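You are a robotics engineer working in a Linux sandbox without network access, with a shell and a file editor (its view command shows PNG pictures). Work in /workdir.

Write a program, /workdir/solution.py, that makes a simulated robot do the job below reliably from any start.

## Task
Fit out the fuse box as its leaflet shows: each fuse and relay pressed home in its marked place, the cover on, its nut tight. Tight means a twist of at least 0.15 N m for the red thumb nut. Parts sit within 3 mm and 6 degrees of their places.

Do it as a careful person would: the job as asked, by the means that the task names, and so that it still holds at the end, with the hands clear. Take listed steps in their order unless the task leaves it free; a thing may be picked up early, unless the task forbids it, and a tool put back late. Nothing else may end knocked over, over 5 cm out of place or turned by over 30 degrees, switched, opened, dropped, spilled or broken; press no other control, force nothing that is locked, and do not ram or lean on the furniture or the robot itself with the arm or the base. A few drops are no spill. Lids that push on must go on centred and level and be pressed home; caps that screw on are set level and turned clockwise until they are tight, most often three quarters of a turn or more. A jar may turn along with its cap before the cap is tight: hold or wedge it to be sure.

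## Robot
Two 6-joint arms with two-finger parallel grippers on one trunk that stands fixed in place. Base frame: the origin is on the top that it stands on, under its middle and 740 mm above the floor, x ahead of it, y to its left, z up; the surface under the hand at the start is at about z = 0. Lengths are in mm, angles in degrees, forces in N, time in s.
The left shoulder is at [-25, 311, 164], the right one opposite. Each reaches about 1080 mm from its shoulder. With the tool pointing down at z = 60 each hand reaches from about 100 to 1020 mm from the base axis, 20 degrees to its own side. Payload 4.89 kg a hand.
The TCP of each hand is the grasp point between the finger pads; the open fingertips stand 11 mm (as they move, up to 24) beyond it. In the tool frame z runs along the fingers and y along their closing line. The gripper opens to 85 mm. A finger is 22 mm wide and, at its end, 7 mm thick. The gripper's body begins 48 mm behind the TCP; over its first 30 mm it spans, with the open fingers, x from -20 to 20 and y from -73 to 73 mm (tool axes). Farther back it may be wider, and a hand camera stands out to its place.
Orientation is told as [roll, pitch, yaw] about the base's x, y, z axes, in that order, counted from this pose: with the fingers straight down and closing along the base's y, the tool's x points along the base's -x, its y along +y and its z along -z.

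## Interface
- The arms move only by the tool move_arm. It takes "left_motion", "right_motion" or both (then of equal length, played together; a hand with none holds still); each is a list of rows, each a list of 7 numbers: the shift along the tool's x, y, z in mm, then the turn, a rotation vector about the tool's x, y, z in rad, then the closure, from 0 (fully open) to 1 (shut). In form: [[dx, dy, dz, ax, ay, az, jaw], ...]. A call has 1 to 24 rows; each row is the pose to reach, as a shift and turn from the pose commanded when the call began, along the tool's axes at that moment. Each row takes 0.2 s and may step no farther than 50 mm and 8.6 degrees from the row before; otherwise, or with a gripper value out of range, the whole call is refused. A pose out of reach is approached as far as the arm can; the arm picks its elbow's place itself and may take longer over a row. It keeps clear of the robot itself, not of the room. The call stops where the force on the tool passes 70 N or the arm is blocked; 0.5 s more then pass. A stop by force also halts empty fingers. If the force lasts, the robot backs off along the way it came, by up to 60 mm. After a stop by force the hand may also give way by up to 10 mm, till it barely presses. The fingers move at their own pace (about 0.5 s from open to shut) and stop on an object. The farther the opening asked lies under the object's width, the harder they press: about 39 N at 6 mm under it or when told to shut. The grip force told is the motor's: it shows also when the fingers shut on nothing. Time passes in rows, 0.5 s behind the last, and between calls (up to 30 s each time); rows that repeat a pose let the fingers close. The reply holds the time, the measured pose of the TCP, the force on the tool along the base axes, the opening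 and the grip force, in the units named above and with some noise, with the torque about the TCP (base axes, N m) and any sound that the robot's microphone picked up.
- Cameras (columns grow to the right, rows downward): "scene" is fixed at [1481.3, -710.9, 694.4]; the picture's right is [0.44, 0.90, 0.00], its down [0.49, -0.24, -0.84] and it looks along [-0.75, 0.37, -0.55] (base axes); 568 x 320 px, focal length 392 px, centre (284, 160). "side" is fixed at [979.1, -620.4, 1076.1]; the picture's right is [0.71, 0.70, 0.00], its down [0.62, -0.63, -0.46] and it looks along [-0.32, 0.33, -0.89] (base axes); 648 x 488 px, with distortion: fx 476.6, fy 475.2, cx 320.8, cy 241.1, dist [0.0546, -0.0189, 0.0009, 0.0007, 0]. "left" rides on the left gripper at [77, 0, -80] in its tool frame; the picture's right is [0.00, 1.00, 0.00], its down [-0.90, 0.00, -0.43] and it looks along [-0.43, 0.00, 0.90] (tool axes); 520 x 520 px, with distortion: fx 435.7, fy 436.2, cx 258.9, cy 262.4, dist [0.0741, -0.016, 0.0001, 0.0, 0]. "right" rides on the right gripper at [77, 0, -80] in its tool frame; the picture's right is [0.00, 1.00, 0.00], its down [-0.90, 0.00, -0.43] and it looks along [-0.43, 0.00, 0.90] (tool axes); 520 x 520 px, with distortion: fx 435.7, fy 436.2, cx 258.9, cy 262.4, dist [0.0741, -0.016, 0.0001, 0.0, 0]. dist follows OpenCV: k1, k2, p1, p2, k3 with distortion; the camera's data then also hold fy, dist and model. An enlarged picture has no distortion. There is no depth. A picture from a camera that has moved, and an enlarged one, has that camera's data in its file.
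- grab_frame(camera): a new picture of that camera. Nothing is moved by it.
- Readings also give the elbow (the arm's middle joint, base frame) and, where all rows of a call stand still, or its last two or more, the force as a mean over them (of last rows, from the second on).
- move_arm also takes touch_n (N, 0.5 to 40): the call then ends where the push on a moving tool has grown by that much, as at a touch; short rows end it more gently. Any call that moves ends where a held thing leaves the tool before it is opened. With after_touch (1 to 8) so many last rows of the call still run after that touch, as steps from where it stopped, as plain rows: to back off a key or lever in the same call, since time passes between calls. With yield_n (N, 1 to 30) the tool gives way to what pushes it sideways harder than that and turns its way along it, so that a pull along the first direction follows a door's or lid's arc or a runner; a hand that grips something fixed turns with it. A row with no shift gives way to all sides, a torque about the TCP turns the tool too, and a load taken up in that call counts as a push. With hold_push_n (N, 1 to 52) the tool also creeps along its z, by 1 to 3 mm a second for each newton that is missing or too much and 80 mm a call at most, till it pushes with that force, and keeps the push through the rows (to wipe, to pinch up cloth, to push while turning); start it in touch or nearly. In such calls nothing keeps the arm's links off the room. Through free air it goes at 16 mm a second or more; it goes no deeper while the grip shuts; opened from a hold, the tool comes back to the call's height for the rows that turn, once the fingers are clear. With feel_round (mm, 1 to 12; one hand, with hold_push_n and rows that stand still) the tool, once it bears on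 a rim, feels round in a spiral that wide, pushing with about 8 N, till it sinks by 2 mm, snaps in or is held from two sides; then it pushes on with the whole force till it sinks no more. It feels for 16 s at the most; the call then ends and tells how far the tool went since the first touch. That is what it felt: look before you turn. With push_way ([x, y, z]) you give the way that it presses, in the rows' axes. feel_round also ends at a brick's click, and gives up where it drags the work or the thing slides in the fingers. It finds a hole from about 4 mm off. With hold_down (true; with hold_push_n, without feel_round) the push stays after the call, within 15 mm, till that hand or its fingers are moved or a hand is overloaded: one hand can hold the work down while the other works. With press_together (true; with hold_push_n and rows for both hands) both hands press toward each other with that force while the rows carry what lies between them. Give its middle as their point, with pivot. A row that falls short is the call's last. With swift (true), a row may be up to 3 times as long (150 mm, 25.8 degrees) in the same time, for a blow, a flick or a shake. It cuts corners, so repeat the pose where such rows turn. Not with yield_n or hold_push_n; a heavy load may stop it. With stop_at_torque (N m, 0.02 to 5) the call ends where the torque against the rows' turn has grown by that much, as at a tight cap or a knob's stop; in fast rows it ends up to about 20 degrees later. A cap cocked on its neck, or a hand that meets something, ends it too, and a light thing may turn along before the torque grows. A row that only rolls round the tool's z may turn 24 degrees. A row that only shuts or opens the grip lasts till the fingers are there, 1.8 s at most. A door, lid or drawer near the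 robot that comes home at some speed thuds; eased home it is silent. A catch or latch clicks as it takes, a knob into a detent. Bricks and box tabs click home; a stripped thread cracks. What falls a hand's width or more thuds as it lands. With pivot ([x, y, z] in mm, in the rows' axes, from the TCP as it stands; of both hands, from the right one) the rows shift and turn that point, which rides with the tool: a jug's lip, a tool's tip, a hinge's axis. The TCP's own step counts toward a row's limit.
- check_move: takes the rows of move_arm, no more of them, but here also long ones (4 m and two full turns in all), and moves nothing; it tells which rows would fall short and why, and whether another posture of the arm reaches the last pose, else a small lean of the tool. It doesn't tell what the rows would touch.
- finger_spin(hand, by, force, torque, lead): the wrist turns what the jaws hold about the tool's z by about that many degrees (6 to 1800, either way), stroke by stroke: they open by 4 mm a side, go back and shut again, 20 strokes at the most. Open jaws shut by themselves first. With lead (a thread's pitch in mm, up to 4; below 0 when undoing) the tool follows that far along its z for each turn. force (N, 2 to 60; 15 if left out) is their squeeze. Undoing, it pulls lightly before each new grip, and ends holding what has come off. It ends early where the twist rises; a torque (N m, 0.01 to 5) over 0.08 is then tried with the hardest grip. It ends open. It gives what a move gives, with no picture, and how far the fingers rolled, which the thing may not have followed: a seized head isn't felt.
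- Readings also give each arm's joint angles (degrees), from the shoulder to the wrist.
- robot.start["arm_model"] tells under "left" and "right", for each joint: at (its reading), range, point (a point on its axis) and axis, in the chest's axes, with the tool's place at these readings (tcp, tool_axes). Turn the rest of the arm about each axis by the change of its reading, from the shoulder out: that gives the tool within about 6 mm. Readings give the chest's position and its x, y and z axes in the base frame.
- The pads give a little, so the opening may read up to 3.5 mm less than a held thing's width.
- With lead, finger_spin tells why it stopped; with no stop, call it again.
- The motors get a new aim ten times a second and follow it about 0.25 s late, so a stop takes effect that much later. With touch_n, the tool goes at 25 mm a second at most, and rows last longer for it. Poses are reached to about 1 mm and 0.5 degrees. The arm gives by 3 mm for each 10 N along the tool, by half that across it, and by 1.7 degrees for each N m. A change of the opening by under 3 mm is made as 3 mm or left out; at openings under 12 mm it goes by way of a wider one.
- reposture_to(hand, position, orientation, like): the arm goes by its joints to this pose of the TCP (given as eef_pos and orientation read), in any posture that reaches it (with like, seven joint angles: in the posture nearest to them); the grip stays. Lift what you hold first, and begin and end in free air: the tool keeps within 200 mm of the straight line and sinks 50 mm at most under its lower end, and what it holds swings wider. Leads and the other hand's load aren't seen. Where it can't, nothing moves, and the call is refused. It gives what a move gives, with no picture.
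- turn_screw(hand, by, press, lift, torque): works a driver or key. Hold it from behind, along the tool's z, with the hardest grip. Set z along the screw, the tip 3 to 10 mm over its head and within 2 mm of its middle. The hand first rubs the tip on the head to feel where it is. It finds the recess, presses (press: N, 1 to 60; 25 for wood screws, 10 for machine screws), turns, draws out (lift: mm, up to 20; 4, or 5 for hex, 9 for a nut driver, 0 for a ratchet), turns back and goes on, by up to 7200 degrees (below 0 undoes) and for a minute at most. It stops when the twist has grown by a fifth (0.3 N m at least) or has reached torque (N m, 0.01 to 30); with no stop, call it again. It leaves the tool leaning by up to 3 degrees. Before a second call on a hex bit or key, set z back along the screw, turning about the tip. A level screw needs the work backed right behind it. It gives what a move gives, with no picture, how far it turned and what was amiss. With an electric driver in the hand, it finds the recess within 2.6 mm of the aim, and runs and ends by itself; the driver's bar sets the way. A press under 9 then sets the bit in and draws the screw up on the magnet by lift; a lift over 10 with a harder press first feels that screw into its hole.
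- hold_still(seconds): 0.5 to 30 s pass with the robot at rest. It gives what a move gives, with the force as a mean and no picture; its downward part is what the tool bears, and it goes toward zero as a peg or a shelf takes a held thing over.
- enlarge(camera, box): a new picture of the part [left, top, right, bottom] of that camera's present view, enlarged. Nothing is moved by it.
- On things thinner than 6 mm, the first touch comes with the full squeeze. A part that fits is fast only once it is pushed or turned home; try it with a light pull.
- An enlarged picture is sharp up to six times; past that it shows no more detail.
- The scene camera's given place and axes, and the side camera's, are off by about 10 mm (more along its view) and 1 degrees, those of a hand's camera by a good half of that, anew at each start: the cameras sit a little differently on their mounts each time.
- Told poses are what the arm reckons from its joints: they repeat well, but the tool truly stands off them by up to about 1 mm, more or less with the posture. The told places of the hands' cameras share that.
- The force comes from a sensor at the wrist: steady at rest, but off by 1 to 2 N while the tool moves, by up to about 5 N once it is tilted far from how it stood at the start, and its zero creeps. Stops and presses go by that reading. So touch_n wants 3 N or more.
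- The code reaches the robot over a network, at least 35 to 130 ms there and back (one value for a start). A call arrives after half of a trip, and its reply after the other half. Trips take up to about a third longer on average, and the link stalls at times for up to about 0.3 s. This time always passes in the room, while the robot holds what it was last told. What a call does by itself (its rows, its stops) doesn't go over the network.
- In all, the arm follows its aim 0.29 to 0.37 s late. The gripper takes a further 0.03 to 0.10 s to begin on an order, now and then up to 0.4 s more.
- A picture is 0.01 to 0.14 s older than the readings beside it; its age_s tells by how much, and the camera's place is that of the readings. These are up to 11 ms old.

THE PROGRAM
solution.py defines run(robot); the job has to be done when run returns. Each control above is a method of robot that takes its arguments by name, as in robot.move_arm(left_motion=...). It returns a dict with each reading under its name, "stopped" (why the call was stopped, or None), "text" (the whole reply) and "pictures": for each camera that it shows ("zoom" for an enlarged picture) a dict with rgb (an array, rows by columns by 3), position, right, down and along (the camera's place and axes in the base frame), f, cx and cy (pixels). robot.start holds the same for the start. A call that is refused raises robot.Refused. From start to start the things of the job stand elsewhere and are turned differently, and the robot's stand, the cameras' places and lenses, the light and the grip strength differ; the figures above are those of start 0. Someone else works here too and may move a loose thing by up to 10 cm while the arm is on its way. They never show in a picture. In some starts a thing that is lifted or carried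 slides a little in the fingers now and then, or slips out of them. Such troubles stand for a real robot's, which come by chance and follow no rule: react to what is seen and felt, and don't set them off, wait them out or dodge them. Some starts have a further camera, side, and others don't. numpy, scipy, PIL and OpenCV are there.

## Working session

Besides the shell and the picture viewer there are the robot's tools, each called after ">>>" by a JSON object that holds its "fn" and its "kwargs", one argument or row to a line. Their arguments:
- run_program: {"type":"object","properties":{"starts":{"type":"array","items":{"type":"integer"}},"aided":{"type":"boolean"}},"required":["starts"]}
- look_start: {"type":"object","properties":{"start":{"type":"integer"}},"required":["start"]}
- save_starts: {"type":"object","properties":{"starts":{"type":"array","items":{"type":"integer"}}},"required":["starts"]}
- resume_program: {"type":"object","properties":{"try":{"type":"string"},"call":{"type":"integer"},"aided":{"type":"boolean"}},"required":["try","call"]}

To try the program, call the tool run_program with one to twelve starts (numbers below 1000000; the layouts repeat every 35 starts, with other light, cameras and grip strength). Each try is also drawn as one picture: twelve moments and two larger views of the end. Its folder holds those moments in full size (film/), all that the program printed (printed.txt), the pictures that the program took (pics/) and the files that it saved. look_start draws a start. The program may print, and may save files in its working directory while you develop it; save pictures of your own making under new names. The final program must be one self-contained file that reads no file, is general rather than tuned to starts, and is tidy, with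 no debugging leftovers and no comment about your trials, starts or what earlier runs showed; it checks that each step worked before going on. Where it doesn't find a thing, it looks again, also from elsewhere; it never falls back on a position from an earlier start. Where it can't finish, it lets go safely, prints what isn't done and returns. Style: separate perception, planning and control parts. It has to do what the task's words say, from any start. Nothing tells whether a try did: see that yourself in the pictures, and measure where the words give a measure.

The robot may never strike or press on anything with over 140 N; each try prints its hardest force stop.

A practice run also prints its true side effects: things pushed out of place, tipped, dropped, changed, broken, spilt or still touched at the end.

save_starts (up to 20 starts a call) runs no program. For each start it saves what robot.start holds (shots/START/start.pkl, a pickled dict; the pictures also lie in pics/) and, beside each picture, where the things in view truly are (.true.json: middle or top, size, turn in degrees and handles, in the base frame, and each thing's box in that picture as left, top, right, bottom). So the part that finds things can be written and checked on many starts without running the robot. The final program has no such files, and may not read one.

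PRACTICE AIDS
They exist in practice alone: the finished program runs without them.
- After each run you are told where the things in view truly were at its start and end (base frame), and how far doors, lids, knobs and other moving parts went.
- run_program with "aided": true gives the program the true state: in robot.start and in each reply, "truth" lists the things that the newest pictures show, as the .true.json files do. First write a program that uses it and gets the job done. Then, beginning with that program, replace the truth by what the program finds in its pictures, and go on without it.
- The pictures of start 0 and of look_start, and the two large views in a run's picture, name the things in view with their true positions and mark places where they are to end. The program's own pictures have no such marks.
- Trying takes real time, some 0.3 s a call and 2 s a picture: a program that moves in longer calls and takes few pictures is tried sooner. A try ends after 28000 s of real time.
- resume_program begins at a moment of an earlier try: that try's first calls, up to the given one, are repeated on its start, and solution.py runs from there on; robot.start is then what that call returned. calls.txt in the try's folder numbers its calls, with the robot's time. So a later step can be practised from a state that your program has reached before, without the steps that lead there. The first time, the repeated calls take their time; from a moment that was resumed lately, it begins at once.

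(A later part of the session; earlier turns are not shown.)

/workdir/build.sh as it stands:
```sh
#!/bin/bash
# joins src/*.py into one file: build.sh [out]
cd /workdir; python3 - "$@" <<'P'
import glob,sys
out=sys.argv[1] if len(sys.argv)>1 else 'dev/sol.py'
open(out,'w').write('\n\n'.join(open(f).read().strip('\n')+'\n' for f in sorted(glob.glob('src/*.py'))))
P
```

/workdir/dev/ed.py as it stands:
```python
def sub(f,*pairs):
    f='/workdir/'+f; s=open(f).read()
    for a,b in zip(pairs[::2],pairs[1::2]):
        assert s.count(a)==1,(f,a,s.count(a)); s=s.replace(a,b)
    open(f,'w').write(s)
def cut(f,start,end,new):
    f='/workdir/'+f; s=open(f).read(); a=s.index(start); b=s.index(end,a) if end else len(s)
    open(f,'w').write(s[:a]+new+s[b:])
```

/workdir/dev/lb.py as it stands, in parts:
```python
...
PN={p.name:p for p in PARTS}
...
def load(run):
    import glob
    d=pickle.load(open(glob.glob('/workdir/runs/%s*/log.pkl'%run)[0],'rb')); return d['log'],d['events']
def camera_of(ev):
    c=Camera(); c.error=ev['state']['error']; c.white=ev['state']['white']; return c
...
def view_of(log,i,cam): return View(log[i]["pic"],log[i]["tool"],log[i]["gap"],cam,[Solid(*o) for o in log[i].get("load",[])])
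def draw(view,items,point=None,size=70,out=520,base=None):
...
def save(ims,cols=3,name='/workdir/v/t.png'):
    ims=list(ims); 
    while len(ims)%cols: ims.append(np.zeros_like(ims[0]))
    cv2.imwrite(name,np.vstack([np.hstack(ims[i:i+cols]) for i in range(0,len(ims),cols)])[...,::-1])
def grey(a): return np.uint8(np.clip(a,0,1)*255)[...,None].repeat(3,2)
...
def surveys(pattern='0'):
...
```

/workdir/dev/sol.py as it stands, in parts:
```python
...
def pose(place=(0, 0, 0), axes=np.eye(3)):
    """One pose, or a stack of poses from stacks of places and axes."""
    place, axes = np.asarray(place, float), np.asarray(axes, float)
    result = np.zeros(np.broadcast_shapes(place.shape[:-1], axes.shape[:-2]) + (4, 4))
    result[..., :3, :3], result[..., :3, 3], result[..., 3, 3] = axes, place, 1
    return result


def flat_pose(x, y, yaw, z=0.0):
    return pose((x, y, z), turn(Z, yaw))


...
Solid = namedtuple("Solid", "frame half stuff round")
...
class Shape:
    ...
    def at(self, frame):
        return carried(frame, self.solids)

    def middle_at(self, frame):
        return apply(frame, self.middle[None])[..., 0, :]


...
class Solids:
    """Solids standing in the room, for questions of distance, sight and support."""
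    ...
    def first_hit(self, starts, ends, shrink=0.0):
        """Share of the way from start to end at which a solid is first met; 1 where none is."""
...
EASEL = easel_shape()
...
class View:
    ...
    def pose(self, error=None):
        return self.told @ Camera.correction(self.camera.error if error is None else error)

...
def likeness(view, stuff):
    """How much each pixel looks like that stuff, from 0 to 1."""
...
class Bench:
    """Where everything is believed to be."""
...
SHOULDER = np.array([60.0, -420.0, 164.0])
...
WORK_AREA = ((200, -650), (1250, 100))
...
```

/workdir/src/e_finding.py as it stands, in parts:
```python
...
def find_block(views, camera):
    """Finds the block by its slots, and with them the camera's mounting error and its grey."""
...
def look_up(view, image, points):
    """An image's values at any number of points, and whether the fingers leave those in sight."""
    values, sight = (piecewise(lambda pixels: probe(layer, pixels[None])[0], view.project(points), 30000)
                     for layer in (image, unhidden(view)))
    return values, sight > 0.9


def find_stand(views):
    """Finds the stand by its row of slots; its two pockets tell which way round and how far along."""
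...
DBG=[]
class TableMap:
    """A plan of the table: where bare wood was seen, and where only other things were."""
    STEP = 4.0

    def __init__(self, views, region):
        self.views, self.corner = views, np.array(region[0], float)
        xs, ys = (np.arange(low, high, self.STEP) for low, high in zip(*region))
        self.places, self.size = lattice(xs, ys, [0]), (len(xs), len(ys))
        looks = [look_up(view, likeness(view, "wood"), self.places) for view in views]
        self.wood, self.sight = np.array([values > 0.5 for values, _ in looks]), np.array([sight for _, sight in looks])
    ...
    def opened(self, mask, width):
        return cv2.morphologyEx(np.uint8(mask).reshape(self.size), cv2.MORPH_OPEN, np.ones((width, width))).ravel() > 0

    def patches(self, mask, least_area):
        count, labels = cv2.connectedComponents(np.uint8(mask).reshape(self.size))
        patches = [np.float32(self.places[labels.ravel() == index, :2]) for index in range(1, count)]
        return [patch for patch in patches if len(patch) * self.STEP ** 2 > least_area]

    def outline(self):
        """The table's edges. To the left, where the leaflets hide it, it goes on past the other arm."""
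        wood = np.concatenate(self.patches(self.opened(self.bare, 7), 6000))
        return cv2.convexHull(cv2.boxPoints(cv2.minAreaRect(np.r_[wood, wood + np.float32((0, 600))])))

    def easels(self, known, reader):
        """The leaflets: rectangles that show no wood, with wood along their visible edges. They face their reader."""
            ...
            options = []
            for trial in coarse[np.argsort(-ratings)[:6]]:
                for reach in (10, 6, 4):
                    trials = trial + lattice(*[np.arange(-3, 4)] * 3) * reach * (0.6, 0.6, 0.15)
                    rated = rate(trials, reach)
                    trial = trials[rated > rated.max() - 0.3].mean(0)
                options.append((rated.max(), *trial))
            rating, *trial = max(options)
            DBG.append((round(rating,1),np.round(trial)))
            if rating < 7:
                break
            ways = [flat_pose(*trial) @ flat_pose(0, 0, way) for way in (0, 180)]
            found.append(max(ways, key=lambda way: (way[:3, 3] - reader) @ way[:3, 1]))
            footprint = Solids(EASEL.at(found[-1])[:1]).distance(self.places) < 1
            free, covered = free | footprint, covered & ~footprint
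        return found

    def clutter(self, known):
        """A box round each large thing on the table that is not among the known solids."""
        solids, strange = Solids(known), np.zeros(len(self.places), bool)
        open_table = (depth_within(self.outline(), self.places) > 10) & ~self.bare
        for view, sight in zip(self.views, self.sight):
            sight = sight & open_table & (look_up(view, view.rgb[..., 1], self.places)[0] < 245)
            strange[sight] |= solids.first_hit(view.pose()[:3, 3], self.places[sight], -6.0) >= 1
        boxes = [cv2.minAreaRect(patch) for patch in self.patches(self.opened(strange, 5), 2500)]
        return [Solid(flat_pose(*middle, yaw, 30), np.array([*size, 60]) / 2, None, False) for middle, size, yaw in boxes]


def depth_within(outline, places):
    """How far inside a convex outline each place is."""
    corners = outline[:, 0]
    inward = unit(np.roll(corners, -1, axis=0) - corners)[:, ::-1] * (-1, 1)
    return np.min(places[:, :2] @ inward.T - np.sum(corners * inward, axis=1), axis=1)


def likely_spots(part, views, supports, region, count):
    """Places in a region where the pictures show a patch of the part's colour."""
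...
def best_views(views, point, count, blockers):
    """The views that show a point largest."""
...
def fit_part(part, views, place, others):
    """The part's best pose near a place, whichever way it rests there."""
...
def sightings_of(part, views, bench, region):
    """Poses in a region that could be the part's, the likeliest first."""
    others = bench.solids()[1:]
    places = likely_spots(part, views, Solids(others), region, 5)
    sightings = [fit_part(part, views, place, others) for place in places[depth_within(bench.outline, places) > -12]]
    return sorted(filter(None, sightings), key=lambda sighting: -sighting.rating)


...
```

```bash
cd /workdir && python3 - <<'P'
exec(open('dev/ed.py').read())
sub('src/e_finding.py','            DBG.append((round(rating,1),np.round(trial)))\n            if rating < 7:','            if rating < 9:','DBG=[]\nclass TableMap:','class TableMap:')
cut('src/e_finding.py','    def clutter(','\n\ndef depth_within','''    def clutter(self, known):
        """A box round each large thing on the table that is not among the known solids and can't be the cover.
        What looks like paper is taken to be as tall as a leaflet."""
        solids, strange = Solids(known), np.zeros(len(self.places), bool)
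        open_table = (depth_within(self.outline(), self.places) > 10) & ~self.bare
        for view, sight in zip(self.views, self.sight):
            sight = sight & open_table & (look_up(view, view.rgb[..., 1], self.places)[0] < 245)
            strange[sight] |= solids.first_hit(view.pose()[:3, 3], self.places[sight], -6.0) >= 1
        boxes = []
        for patch in self.patches(self.opened(strange, 5), 2500):
            middle, size, yaw = cv2.minAreaRect(np.float32(self.places[patch, :2]))
            papery = self.paper[patch].mean() > 0.6
            if not papery or max(size) > 230:
                half = np.array([*size, 270 if papery else 60]) / 2
                boxes.append(Solid(flat_pose(*middle, yaw, half[2]), half, None, False))
        return boxes
''')
sub('src/e_finding.py','''        patches = [np.float32(self.places[labels.ravel() == index, :2]) for index in range(1, count)]
        return [patch for patch in patches if len(patch) * self.STEP ** 2 > least_area]''','''        patches = [np.flatnonzero(labels == index) for index in range(1, count)]
        return [patch for patch in patches if len(patch) * self.STEP ** 2 > least_area]''',
'wood = np.concatenate(self.patches(self.opened(self.bare, 7), 6000))','wood = np.float32(self.places[np.concatenate(self.patches(self.opened(self.bare, 7), 6000)), :2])')
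P
cat > dev/r3.py <<'E'
exec(open('/workdir/dev/lb.py').read())
ims=[]
for name,V,cam,T in surveys('020_start[01]'):
    b=find_block(V,cam); s=find_stand(V)
    B=Bench(); B.fixtures=dict(block=b,stand=s); M=TableMap(V,WORK_AREA); B.outline=M.outline()
    B.scenery=[o for f in M.easels(B.solids()[1:],SHOULDER) for o in EASEL.at(f)]
    p=PN['black relay']; c=np.array(T['black relay']['centre']); print(name,c)
    print(likely_spots(p,V,Solids(B.solids()[1:]),WORK_AREA,8))
    print([(round(x.rating,2),p.shape.middle_at(x.frame).round()) for x in sightings_of(p,V,B,WORK_AREA)])
    x=fit_part(p,V,c+12*Z,B.solids()[1:]); print('at truth',x and (x.rating,p.shape.middle_at(x.frame)))
    for v in best_views(V,c+12*Z,4,Solids(B.solids()[1:])):
        ims+=[draw(v,[(p.shape.at(x.frame),(255,0,0))] if x else [],c,150,300),draw(v,[],c,150,300,grey(likeness(v,'dark')))]
    while len(ims)%8: ims.append(ims[0]*0)
save(ims,4)
E
python3 dev/r3.py
```

```text
020_start0 [ 564. -216.   14.]
[[1088. -266.   26.]
 [1108. -254.   26.]
 [ 300.   70.   26.]
 [1248.   62.   26.]
 [1180.  -46.   26.]
 [ 300.   -2.   26.]
 [ 756. -214.   41.]
 [1192.  -22.   26.]]
[(0.51, array([1104., -255.,   19.])), (0.51, array([1108., -253.,   14.])), (0.42, array([302.,  63.,  14.]))]
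at truth (1.1806527935281466, array([ 565.38, -212.27,   14.  ]))
020_start1 [ 620. -270.   26.]
[[ 956. -394.   26.]
 [ 756. -194.   41.]
 [ 756. -218.   30.]
 [ 760. -262.   41.]
 [ 300.   70.   26.]
 [ 624. -274.   44.]
 [ 300.  -10.   26.]
 [ 336. -298.   26.]]
[(0.51, array([302.,  65.,  14.])), (0.47, array([ 756., -217.,   36.])), (0.45, array([ 961., -389.,   14.])), (0.42, array([ 755., -255.,   48.]))]
at truth (0.6563878926077982, array([ 619.28, -270.13,   31.  ]))
```

View /workdir/v/t.png

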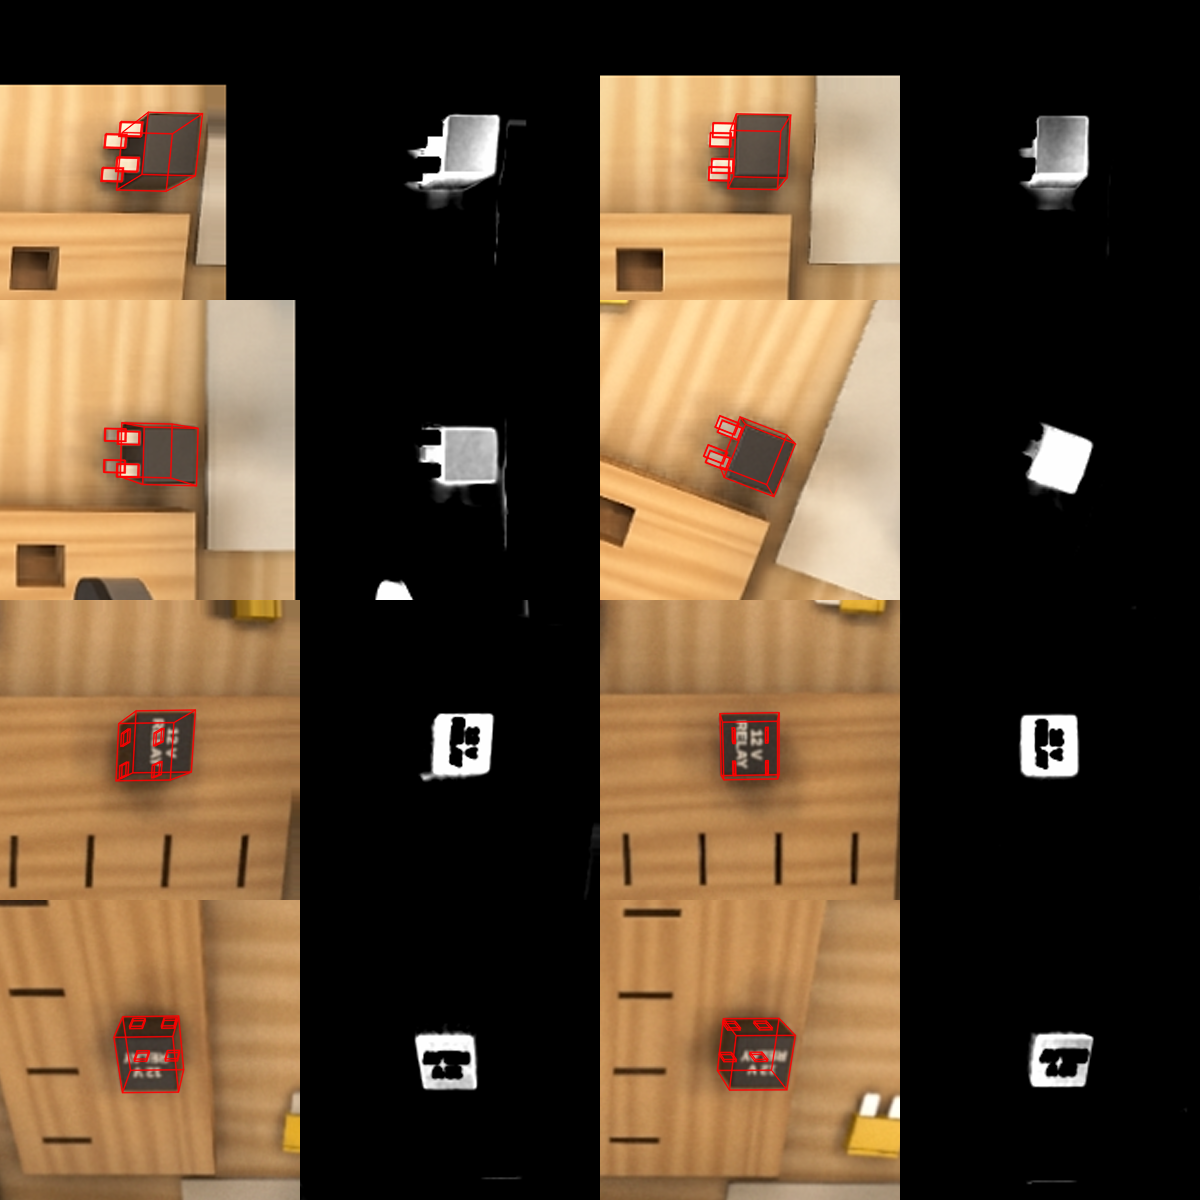

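```bash
cd /workdir && cat > dev/r4.py <<'E'
exec(open('/workdir/dev/lb.py').read())
log,E=load('020_start1'); ims=[]
for e in E:
    if e['kind']=='refit' and e['result'][2,2]>.9:
        p=PN[e['part']]; v=view_of(log,e['pic'],camera_of(e)); ims.append(draw(v,[],p.shape.middle_at(e['result']),55,260)); print(p.name,round(e['rating'],2),end=', ')
ims=ims[:6]+ims[-2:]
a=np.vstack([np.hstack(ims[:4]),np.hstack(ims[4:8])]); b=np.hstack([view_of(log,i,camera_of(E[-1])).rgb for i in (-2,-1)])
cv2.imwrite('v/t.png',np.vstack([a,b])[...,::-1])
E
python3 dev/r4.py
```

```text
yellow fuse 0.87, green fuse 0.96, orange fuse 0.82, red fuse 0.94, blue fuse 1.19, white fuse 0.97, white fuse 0.98, black relay 0.86, black relay 0.82, grey relay 1.11, 
```

View /workdir/v/t.png

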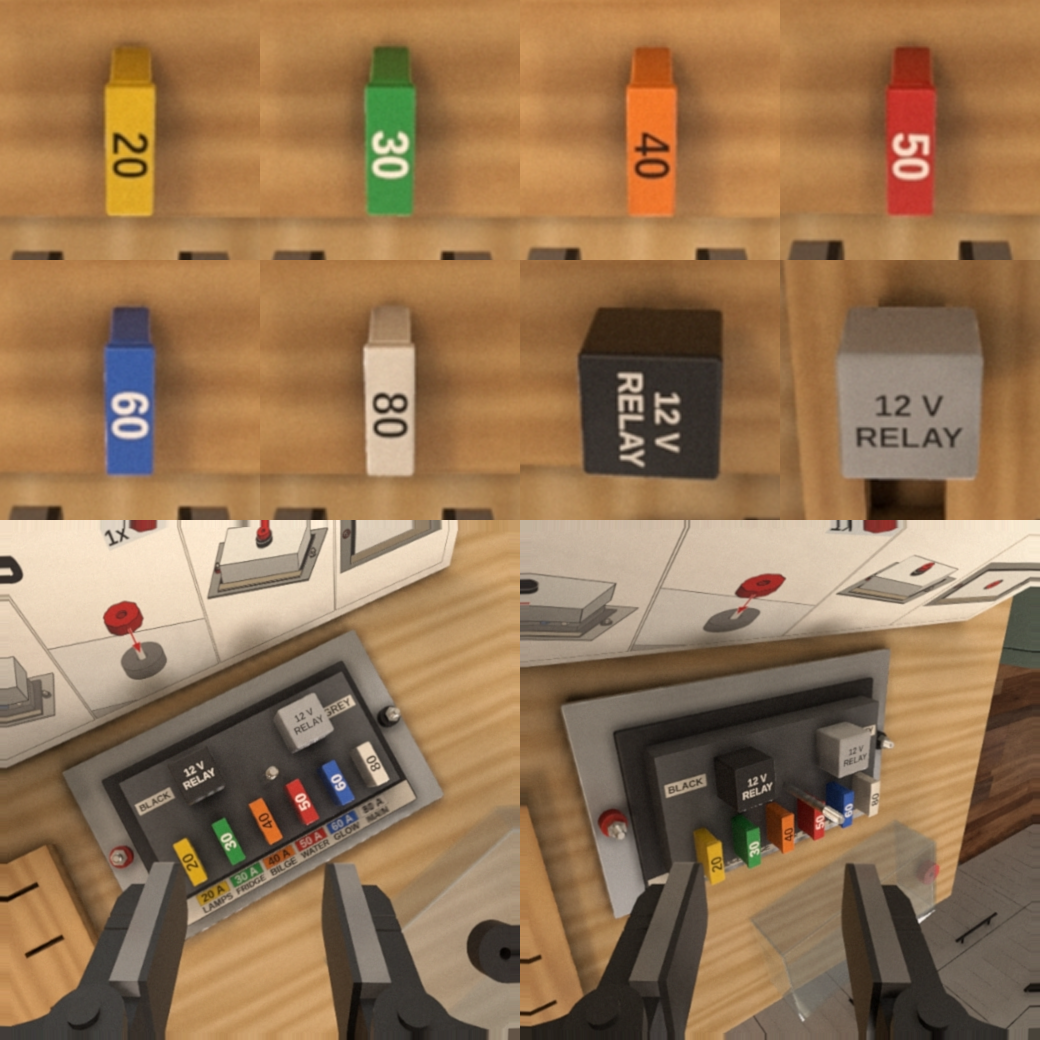

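```bash
cd /workdir && ls && wc -l src/*.py && cat build.sh dev.sh
```

```text
build.sh
dev
dev.sh
last.sh
mont.py
pics
runs
shots
solution.py
src
start0
survey.py
survey.txt
tile.py
v
    90 src/a_geometry.py
   204 src/b_shapes.py
   149 src/c_camera.py
   185 src/d_fitting.py
   325 src/e_finding.py
    30 src/f_bench.py
   176 src/g_routes.py
   198 src/h_grasps.py
   143 src/i_control.py
   117 src/j_handling.py
   155 src/k_scout.py
   260 src/l_job.py
  2032 total
#!/bin/bash
# joins src/*.py into one file: build.sh [out]
cd /workdir; python3 - "$@" <<'P'
import glob,sys
out=sys.argv[1] if len(sys.argv)>1 else 'dev/sol.py'
open(out,'w').write('\n\n'.join(open(f).read().strip('\n')+'\n' for f in sorted(glob.glob('src/*.py'))))
P
#!/bin/bash
cd /workdir; ./build.sh && cat dev/sol.py dev/wrap.py > solution.py && (cd /tmp && python3 -c "import sys; sys.path.insert(0,'/workdir'); import solution") && echo built
```

```bash
cd /workdir && cat src/a_geometry.py src/b_shapes.py src/c_camera.py
```

```text
"""Fits out a fuse box: six fuses, two relays, the cover and its thumb nut.

The right arm does the work and its hand camera does the looking. Parts that
lie flat are stood up on the wooden stand, taken again from above and pressed
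home. Every step starts from a fresh look, so a part that was moved, slid or
dropped is simply dealt with where it is now.

Sections: geometry, shapes, perception, planning, control, the job.
Lengths are in mm, angles in degrees, and poses are 4 x 4 matrices.
"""
import itertools
from collections import namedtuple
from functools import lru_cache

import cv2
import numpy as np
from numpy.linalg import inv, norm
from scipy.optimize import least_squares
from scipy.spatial import cKDTree
from scipy.spatial.transform import Rotation

# ======================================================================
# Geometry
# ======================================================================

X, Y, Z = np.eye(3)
DOWNWARD = np.diag([-1.0, 1.0, -1.0])     # the tool's axes at roll = pitch = yaw = 0


def unit(vector):
    return vector / norm(vector, axis=-1, keepdims=True)


def turn(axis, angle=1.0):
    """Rotation matrix for `angle` degrees about `axis`."""
    return Rotation.from_rotvec(np.radians(angle) * np.asarray(axis, float)).as_matrix()


def pose(place=(0, 0, 0), axes=np.eye(3)):
    """One pose, or a stack of poses from stacks of places and axes."""
    place, axes = np.asarray(place, float), np.asarray(axes, float)
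    result = np.zeros(np.broadcast_shapes(place.shape[:-1], axes.shape[:-2]) + (4, 4))
    result[..., :3, :3], result[..., :3, 3], result[..., 3, 3] = axes, place, 1
    return result


def flat_pose(x, y, yaw, z=0.0):
    return pose((x, y, z), turn(Z, yaw))


def tool_pose(place, roll_pitch_yaw):
    return pose(place, Rotation.from_euler("xyz", roll_pitch_yaw, degrees=True).as_matrix() @ DOWNWARD)


def raised(frame, height):
    return pose(height * Z) @ frame


def apply(frames, points):
    """Points (n, 3) carried by one pose or by a stack of poses."""
    return points @ np.swapaxes(frames[..., :3, :3], -1, -2) + frames[..., None, :3, 3]


def yaw_of(frame):
    return np.degrees(np.arctan2(frame[1, 0], frame[0, 0]))


def angle_between(a, b):
    return np.degrees(np.arccos(np.clip(np.sum(a * b, axis=-1), -1, 1)))


def difference(first, second):
    """Distance and angle between two poses."""
    rotation = Rotation.from_matrix(first[:3, :3].T @ second[:3, :3])
    return norm(first[:3, 3] - second[:3, 3]), np.degrees(rotation.magnitude())


def lattice(*axes):
    """All combinations of the given values, one to a row."""
    return np.stack(np.meshgrid(*axes, indexing="ij"), -1).reshape(-1, len(axes)).astype(float)


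def spread(low, high, step):
    """Evenly spaced values from low to high, at most `step` apart."""
    return np.linspace(low, high, int(np.ceil((high - low) / step - 1e-9)) + 1)


def piecewise(function, items, size):
    """Applies a function to a long array a piece at a time, to spare memory."""
    return np.concatenate([function(items[at:at + size]) for at in range(0, max(len(items), 1), size)])
# ======================================================================
# Shapes: what is known about the things of the job and about the hand
# ======================================================================

Solid = namedtuple("Solid", "frame half stuff round")


def box(x, y, z, stuff=None):
    """A box given by its three ranges."""
    ranges = np.array([x, y, z], float)
    return Solid(pose(ranges.mean(1)), np.ptp(ranges, axis=1) / 2, stuff, False)


def drum(radius, z, stuff=None, x=0.0):
    """An upright cylinder."""
    return box((x - radius, x + radius), (-radius, radius), z, stuff)._replace(round=True)


def around(middle, size):
    return middle - size / 2, middle + size / 2


def cells(half, step):
    """Middles of the equal cells, at most `step` long, that fill -half..half."""
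    count = max(1, int(np.ceil(2 * half / step)))
    return (np.arange(count) + 0.5) * 2 * half / count - half


def surface_samples(solid, step):
    """Rim samples (point and the two faces' normals) and face samples (point, normal) of a solid."""
    rims, faces = [], []
    if solid.round:
        for angle in cells(np.pi, step / solid.half[0]):
            out = np.array([np.cos(angle), np.sin(angle), 0])
            faces.append((0.99 * solid.half * out, out))
            for end in (Z, -Z):
                rims.append((solid.half * (out + end), out, end))
                faces.append((solid.half * (0.75 * out + end), end))
    else:
        for axis, first, second in ((X, Y, Z), (Y, Z, X), (Z, X, Y)):
            for a, b in itertools.product((first, -first), (second, -second)):
                if solid.half @ axis > 1.5:
                    rims += [(solid.half * (a + b) + s * axis, a, b) for s in cells(solid.half @ axis, step)]
            if min(solid.half @ first, solid.half @ second) > 1.5:
                faces += [(solid.half * normal + s * first + t * second, normal) for normal in (axis, -axis)
                          for s in cells(solid.half @ first, 1.5 * step) for t in cells(solid.half @ second, 1.5 * step)]
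    placed = [np.array(samples) @ solid.frame[:3, :3].T for samples in (rims, faces)]
    for samples in placed:
        samples[:, 0] += solid.frame[:3, 3]
    return placed


class Shape:
    """A rigid thing made of solids, its body first. Solids of a named stuff are looked for in pictures."""

    def __init__(self, solids, step):
        self.solids, self.body = solids, solids[0]
        self.stuffs = list(dict.fromkeys(solid.stuff for solid in solids if solid.stuff))
        rims, faces, rim_stuff, face_stuff = [], [], [], []
        for solid in solids:
            if solid.stuff:
                for samples, store, stuffs in zip(surface_samples(solid, step), (rims, faces), (rim_stuff, face_stuff)):
                    others = Solids([other for other in solids if other is not solid])
                    samples = samples[others.distance(samples[:, 0] + 0.3 * samples[:, 1:].sum(1)) > 0]
                    store.append(samples)
                    stuffs += [self.stuffs.index(solid.stuff)] * len(samples)
        self.rims, self.faces = np.concatenate(rims).astype(np.float32), np.concatenate(faces).astype(np.float32)
        self.rim_stuff, self.face_stuff = np.array(rim_stuff), np.array(face_stuff)
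        self.middle = self.body.frame[:3, 3]

    def at(self, frame):
        return carried(frame, self.solids)

    def middle_at(self, frame):
        return apply(frame, self.middle[None])[..., 0, :]


def carried(frame, solids):
    return [solid._replace(frame=frame @ solid.frame) for solid in solids]


class Solids:
    """Solids standing in the room, for questions of distance, sight and support."""

    def __init__(self, solids):
        solids = list(solids) or [box((0, 1), (0, 1), (-1e5, 1 - 1e5))]
        self.inverse = inv(np.array([solid.frame for solid in solids]))
        self.half = np.array([solid.half for solid in solids])[:, None]
        self.round = np.array([solid.round for solid in solids])

    def distance(self, points):
        """Signed distance of each point to the nearest solid."""
        if len(points) > 4000:
            return piecewise(self.distance, points, 4000)
        local = apply(self.inverse, points)
        beyond = abs(local) - self.half
        beyond[self.round, :, 0] = norm(local[self.round, :, :2], axis=-1) - self.half[self.round, :, 0]
        beyond[self.round, :, 1] = -np.inf
        outside = np.sqrt(np.square(np.maximum(beyond, 0)).sum(-1))
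        return (outside + np.minimum(beyond.max(-1), 0)).min(0)

    def first_hit(self, starts, ends, shrink=0.0):
        """Share of the way from start to end at which a solid is first met; 1 where none is."""
        if len(ends) > 4000:
            pairs = np.stack(np.broadcast_arrays(starts, ends), axis=1)
            return piecewise(lambda piece: self.first_hit(piece[:, 0], piece[:, 1], shrink), pairs, 4000)
        start = apply(self.inverse, np.atleast_2d(starts))
        way = apply(self.inverse, ends) - start
        way[way == 0] = 1e-9
        half = np.maximum(self.half * np.where(self.round[:, None, None], (0.8, 0.8, 1), 1) - shrink, 0.05)
        low, high = (-half - start) / way, (half - start) / way
        entry, leave = np.minimum(low, high).max(-1), np.maximum(low, high).min(-1)
        return np.where((entry < leave) & (leave > 0) & (entry < 1), np.maximum(entry, 0), 1.0).min(0)

    def height(self, places):
        """Height of the highest solid over each place on the table."""
        feet = np.c_[places[:, :2], np.zeros(len(places))]
        return 400 * (1 - self.first_hit(feet + 400 * Z, feet))


def fuse_shape(colour):
    blades = [box(around(0, 1.6), around(y, 8), (-11.5, 0), "neutral") for y in (-8, 8)]
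    return Shape([box(around(0, 9.2), around(0, 29), (0, 22), colour)] + blades, 4.0)


def relay_shape(colour):
    blades = [box(around(x, 1.2), around(y, 6.3), (-10.5, 0), "neutral") for x in (-8.5, 8.5) for y in (-8, 8)]
    return Shape([box(around(0, 27.8), around(0, 27.8), (0, 26), colour)] + blades, 4.0)


def easel_shape():
    """A leaflet: a base plate, a board that leans back from its front edge, and the struts behind."""
    board = box(around(0, 420), (0, 306), (-3, 0), "neutral")
    board = board._replace(frame=pose((0, -96.5, 0), turn(X, 60)) @ board.frame)
    struts = [box(around(0, 300), (-20, 96), (1, 90)), box(around(0, 300), (10, 75), (90, 180))]
    return Shape([box(around(0, 420), around(0, 193), (0, 1), "neutral"), board] + struts, 20.0)


SHOULDER_TOP, DECK_TOP, COVER_TOP, KNOB_TOP, STUD_TOP = 15.0, 34.0, 70.0, 81.0, 93.0     # levels of the fuse box
STAND_TOP = 18.0
FUSE_X, FUSE_Y = 27.0 * (np.arange(6) - 2.5), -24.0
RELAY_X, RELAY_Y = (-40.0, 40.0), 22.0
BLADE_LENGTH, THREAD_PITCH = 12.0, 1.0

BLOCK = Shape([box(around(0, 176), around(0, 88), (SHOULDER_TOP, DECK_TOP), "neutral"),
               box(around(0, 200), (-65, 55), (4, SHOULDER_TOP), "neutral"),
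               box(around(0, 250), around(0, 150), (0, 4), "neutral"),
               box(around(0, 192), (-64, -46), (SHOULDER_TOP, SHOULDER_TOP + 0.2), "pale"),
               drum(3, (DECK_TOP, STUD_TOP))]
              + [drum(radius, (4, top), x=x) for x in (-114, 114) for radius, top in ((8, 22), (3, 32))], 10.0)
STAND = Shape([box(around(0, 110), around(0, 244), (0, STAND_TOP), "wood")], 10.0)
COVER = Shape([drum(18, (55, 67), "dark"), box(around(0, 184), around(0, 96), (0, 55), "tinted")], 7.0)
NUT = Shape([drum(13.7, (2, 15), "red"), drum(8, (0, 2))], 3.5)
EASEL = easel_shape()
TABLE = box((-500, 2000), (-1500, 1500), (-100, 0))

Pattern = namedtuple("Pattern", "points length width direction")
BLOCK_SLOTS = Pattern(np.array([(x, FUSE_Y + dy, DECK_TOP) for x in FUSE_X for dy in (-8, 8)]
                               + [(x + dx, RELAY_Y + dy, DECK_TOP) for x in RELAY_X
                                  for dx in (-8.5, 8.5) for dy in (-8, 8)]), 9.2, 2.4, 90.0)
STAND_SLOTS = Pattern(lattice([26.5], [-100, -60, -20, 20, 60, 100], [STAND_TOP]), 27.0, 3.8, 0.0)
STAND_POCKETS = lattice([-28], [-45, 45], [STAND_TOP])

# A part's frame: z from the blades' roots to the head, y along the width of the blades.
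# Its seat is that frame when it is home, in the block's frame.
Part = namedtuple("Part", "name kind shape seat")
FUSES = [Part(f"{name} fuse", "fuse", fuse_shape("pale" if name == "white" else name), pose((x, FUSE_Y, DECK_TOP)))
         for name, x in zip(("yellow", "green", "orange", "red", "blue", "white"), FUSE_X)]
RELAYS = [Part(f"{name} relay", "relay", relay_shape(stuff), pose((x, RELAY_Y, DECK_TOP)))
          for name, stuff, x in zip(("black", "grey"), ("dark", "pale"), RELAY_X)]
LID = Part("cover", "cover", COVER, pose((0, 0, SHOULDER_TOP)))
THUMB_NUT = Part("thumb nut", "nut", NUT, pose((0, 0, KNOB_TOP)))
PARTS = FUSES + RELAYS + [LID, THUMB_NUT]        # in the leaflet's order

# The ways in which each kind of part can rest on a flat top: its axes, and the height of its origin.
LYING, ON_EDGE, ON_HEAD = turn(Y, -90), turn(X, 90), turn(X, 180)
RESTS = {"fuse": [(turn(Y, -88.5), 4.4), (ON_EDGE, 14.5), (ON_HEAD, 22.0)],
         "relay": [(LYING, 14.0), (ON_EDGE, 14.0), (ON_HEAD, 26.0), (np.eye(3), 11.0)],
         "cover": [(np.eye(3), 0.0)],
         "nut": [(np.eye(3), 0.0), (ON_EDGE, 13.7)]}
# The heights at which a part can also stand upright on certain levels: in slots, or on the stud.
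FITTED = {("fuse", STAND_TOP): [0], ("fuse", DECK_TOP): [0, 9], ("relay", STAND_TOP): [0], ("relay", DECK_TOP): [0],
          ("nut", SHOULDER_TOP + 67): [5]}

FULL_GAP = 85.3
CAMERA_PLACE, CAMERA_AXIS = np.array([77.0, 0, -80]), np.array([-0.43, 0, 0.903])     # in the tool's frame
# The edges of one pad that this camera sees while the hand is wide open, by their ends in the tool's frame.
PAD_EDGES = np.array([[(-12.7, 43.0, -22.0), (-12.7, 43.0, 4.0)], [(-8.7, 41.7, 7.8), (5.3, 41.7, 7.8)],
                      [(9.3, 44.5, -22.0), (9.3, 44.5, 5.0)], [(9.3, 49.8, -22.0), (9.3, 49.8, 5.0)],
                      [(9.3, 43.7, 7.6), (9.3, 48.2, 7.6)], [(9.3, 44.7, -30.0), (9.3, 48.2, -30.0)]])


def fingertip(gap):
    """How far the fingertips stand beyond the TCP."""
    return float(np.interp(gap, [0, 13, 30, 43, 60, 85], [23.2, 23.5, 22.7, 21.3, 18.2, 10.5]))


def finger_solids(gap):
    """The fingers and their links in the tool's frame, as far as the hand camera can see them."""
    tip, solids = fingertip(gap), []
    for side in (-1, 1):
        for depth, width, near, far in ((7.5, 22, 0, 38), (10, 22, 4, 38), (12.2, 22, 8, 45), (31, 27, 42, 60)):
            solids.append(box(around(0, width), sorted(side * (gap / 2 + np.array([0, depth]))), (tip - far, tip - near)))
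    return solids
# ======================================================================
# Perception: pictures, slot patterns and the camera's calibration
# ======================================================================


class Camera:
    """What is learnt about the hand camera during a run."""

    def __init__(self):
        self.error = np.zeros(6)      # its true place on the mount: shift, then turn
        self.white = np.ones(3)       # its reading of a neutral grey

    @staticmethod
    def correction(error):
        return pose(error[:3], turn(error[3:]))


class View:
    """One picture of the hand camera, free of distortion."""

    def __init__(self, picture, tool, gap, camera, load=()):
        self.tool, self.camera = tool, camera
        self.hand = carried(tool, finger_solids(gap) + list(load))
        self.focal = np.array([picture["f"], picture.get("fy", picture["f"])], float)
        self.centre = np.array([picture["cx"], picture["cy"]], float) - 0.5
        self.rgb = np.ascontiguousarray(picture["rgb"])
        self.size = np.array(self.rgb.shape[1::-1])
        self.filled = np.ones(self.rgb.shape[:2], bool)
        if picture.get("dist") is not None:
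            matrix = np.array([[self.focal[0], 0, self.centre[0]], [0, self.focal[1], self.centre[1]], [0, 0, 1]])
            u, v = cv2.initUndistortRectifyMap(matrix, np.array(picture["dist"], float), None, matrix,
                                               self.rgb.shape[1::-1], cv2.CV_32FC1)
            self.rgb = cv2.remap(self.rgb, u, v, cv2.INTER_LINEAR, borderMode=cv2.BORDER_REPLICATE)
            self.filled = (u >= 0) & (v >= 0) & (u <= self.size[0] - 1) & (v <= self.size[1] - 1)
        axes = Rotation.from_matrix(np.array([picture[key] for key in ("right", "down", "along")], float).T)
        self.told = pose(picture["position"], axes.as_matrix())

    def pose(self, error=None):
        return self.told @ Camera.correction(self.camera.error if error is None else error)

    def project(self, points, error=None):
        frame = self.pose(error)
        local = (points - frame[:3, 3]) @ frame[:3, :3]
        return local[..., :2] / np.maximum(local[..., 2:], 1.0) * self.focal + self.centre

    def on_level(self, pixels, height):
        """Where the rays through the pixels meet the level plane at that height."""
        frame = self.pose()
        rays = np.c_[(pixels - self.centre) / self.focal, np.ones(len(pixels))] @ frame[:3, :3].T
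        return frame[:3, 3] + rays * (height - frame[2, 3]) / np.minimum(rays[:, 2:], -0.05)

    def scale(self, point=None):
        """Pixels per mm at a point, or at the table in the middle of the picture."""
        if point is None:
            point = self.on_level(self.size[None] / 2, 0.0)[0]
        frame = self.pose()
        return self.focal[0] / max((point - frame[:3, 3]) @ frame[:3, 2], 50.0)


def slot_marks(view, pattern):
    """Dark marks shaped like the pattern's slots: pixels, places on its level, directions."""
    grey = cv2.cvtColor(view.rgb, cv2.COLOR_RGB2GRAY).astype(np.float32)
    scale = view.scale()
    grey = cv2.GaussianBlur(grey, (0, 0), max(0.6, 0.25 * scale))
    reach = 2 * int(1.3 * pattern.width * scale + 2) + 1
    ground = cv2.morphologyEx(grey, cv2.MORPH_CLOSE, cv2.getStructuringElement(cv2.MORPH_ELLIPSE, (reach, reach)))
    dark = (ground - grey) / (ground + 4)
    count, labels, stats, _ = cv2.connectedComponentsWithStats((dark > 0.24).astype(np.uint8))
    marks = []
    for index in range(1, count):
        left, top, width, height, area = stats[index]
        if area < 8 or min(left, top, view.size[0] - left - width, view.size[1] - top - height) < 3:
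            continue
        window = np.s_[top:top + height, left:left + width]
        rows, columns = np.nonzero(labels[window] == index)
        weights = dark[window][rows, columns] - 0.2
        pixels = np.c_[columns + left, rows + top].astype(float)
        places = view.on_level(pixels, pattern.points[0, 2])[:, :2]
        variances, axes = np.linalg.eigh(np.cov(places.T, aweights=weights))
        across, along = np.sqrt(12 * np.maximum(variances, 0))
        if 0.5 < along / pattern.length < 1.3 and across < min(2 * pattern.width, 0.65 * along):
            marks.append([*np.average(pixels, 0, weights), *np.average(places, 0, weights),
                          np.degrees(np.arctan2(axes[1, 1], axes[0, 1]))])
    marks = np.array(marks).reshape(-1, 5)
    return marks[:, :2], marks[:, 2:4], marks[:, 4]


def align(model, seen):
    """The flat pose and the scale that best lay the model's points on the seen ones."""
    a, b = model[:, :2] @ (1, 1j), seen @ (1, 1j)
    factor = np.vdot(a - a.mean(), b - b.mean()) / norm(a - a.mean()) ** 2
    shift = b.mean() - factor * a.mean()
    return flat_pose(shift.real, shift.imag, np.angle(factor, deg=True)), abs(factor)


Match = namedtuple("Match", "view frame points pixels")


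def match_pattern(view, pattern, near=None):
    """The best laying of a slot pattern on a picture (close to `near`, if given), or None."""
    if len(pattern.points) < 3:
        return None
    pixels, places, directions = slot_marks(view, pattern)
    best = None
    for yaw in np.arange(0, 360, 2.0) if near is None else yaw_of(near) + np.array([0, -2, 2, -4, 4]):
        fitting = np.flatnonzero(abs((directions - yaw - pattern.direction + 90) % 180 - 90) < 18)
        if len(fitting) < 3:
            continue
        origins = (places[fitting, None] - apply(flat_pose(0, 0, yaw), pattern.points)[:, :2]).reshape(-1, 2)
        tree = cKDTree(origins)
        votes = tree.query_ball_point(origins, 5.0, return_length=True)
        if near is not None:
            votes[norm(origins - near[:2, 3], axis=1) > 9] = 0
        if votes.max() >= (3 if best is None else len(best[0]) + 1):
            marks, slots = np.divmod(tree.query_ball_point(origins[votes.argmax()], 5.0), len(pattern.points))
            best = fitting[marks], slots
    if best is None or len(set(best[1])) < 3:
        return None
    marks, slots = best
    for limit in (3.5, 2.5, 1.5):
        frame, scale = align(pattern.points[slots], places[marks])
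        misses, nearest = cKDTree(places).query(apply(frame, pattern.points * scale)[:, :2])
        slots = np.flatnonzero(misses < limit)
        marks = nearest[slots]
        if len(slots) < 3 or abs(scale - 1) > 0.1:
            return None
    return Match(view, frame, pattern.points[slots], pixels[marks])


def matches_near(views, pattern, frame, least):
    matches = [match_pattern(view, pattern, frame) for view in views]
    return [match for match in matches if match and len(match.points) >= least]


def calibrate(camera, matches, pads=None):
    """Fits the camera's mounting error to a pattern seen from several sides, and to the pads; gives the pattern's pose."""
    def miss(match, frame, error):
        return (match.view.project(apply(frame, match.points), error) - match.pixels).ravel()

    def misses(values):
        error, frame = values[:6], flat_pose(*values[6:])
        return np.concatenate([error[:3] / 30, error[3:] / 3, values[9:] / 2, miss(pads, pads.frame, error) if pads else []]
                              + [miss(match, frame, error) / match.view.scale() for match in matches])

    first = max(matches, key=lambda match: len(match.points)).frame
    start = np.r_[camera.error, first[:2, 3], yaw_of(first), 0]
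    values = least_squares(misses, start, loss="soft_l1", f_scale=0.3, x_scale="jac").x
    camera.error = values[:6]
    return flat_pose(*values[6:9])
```

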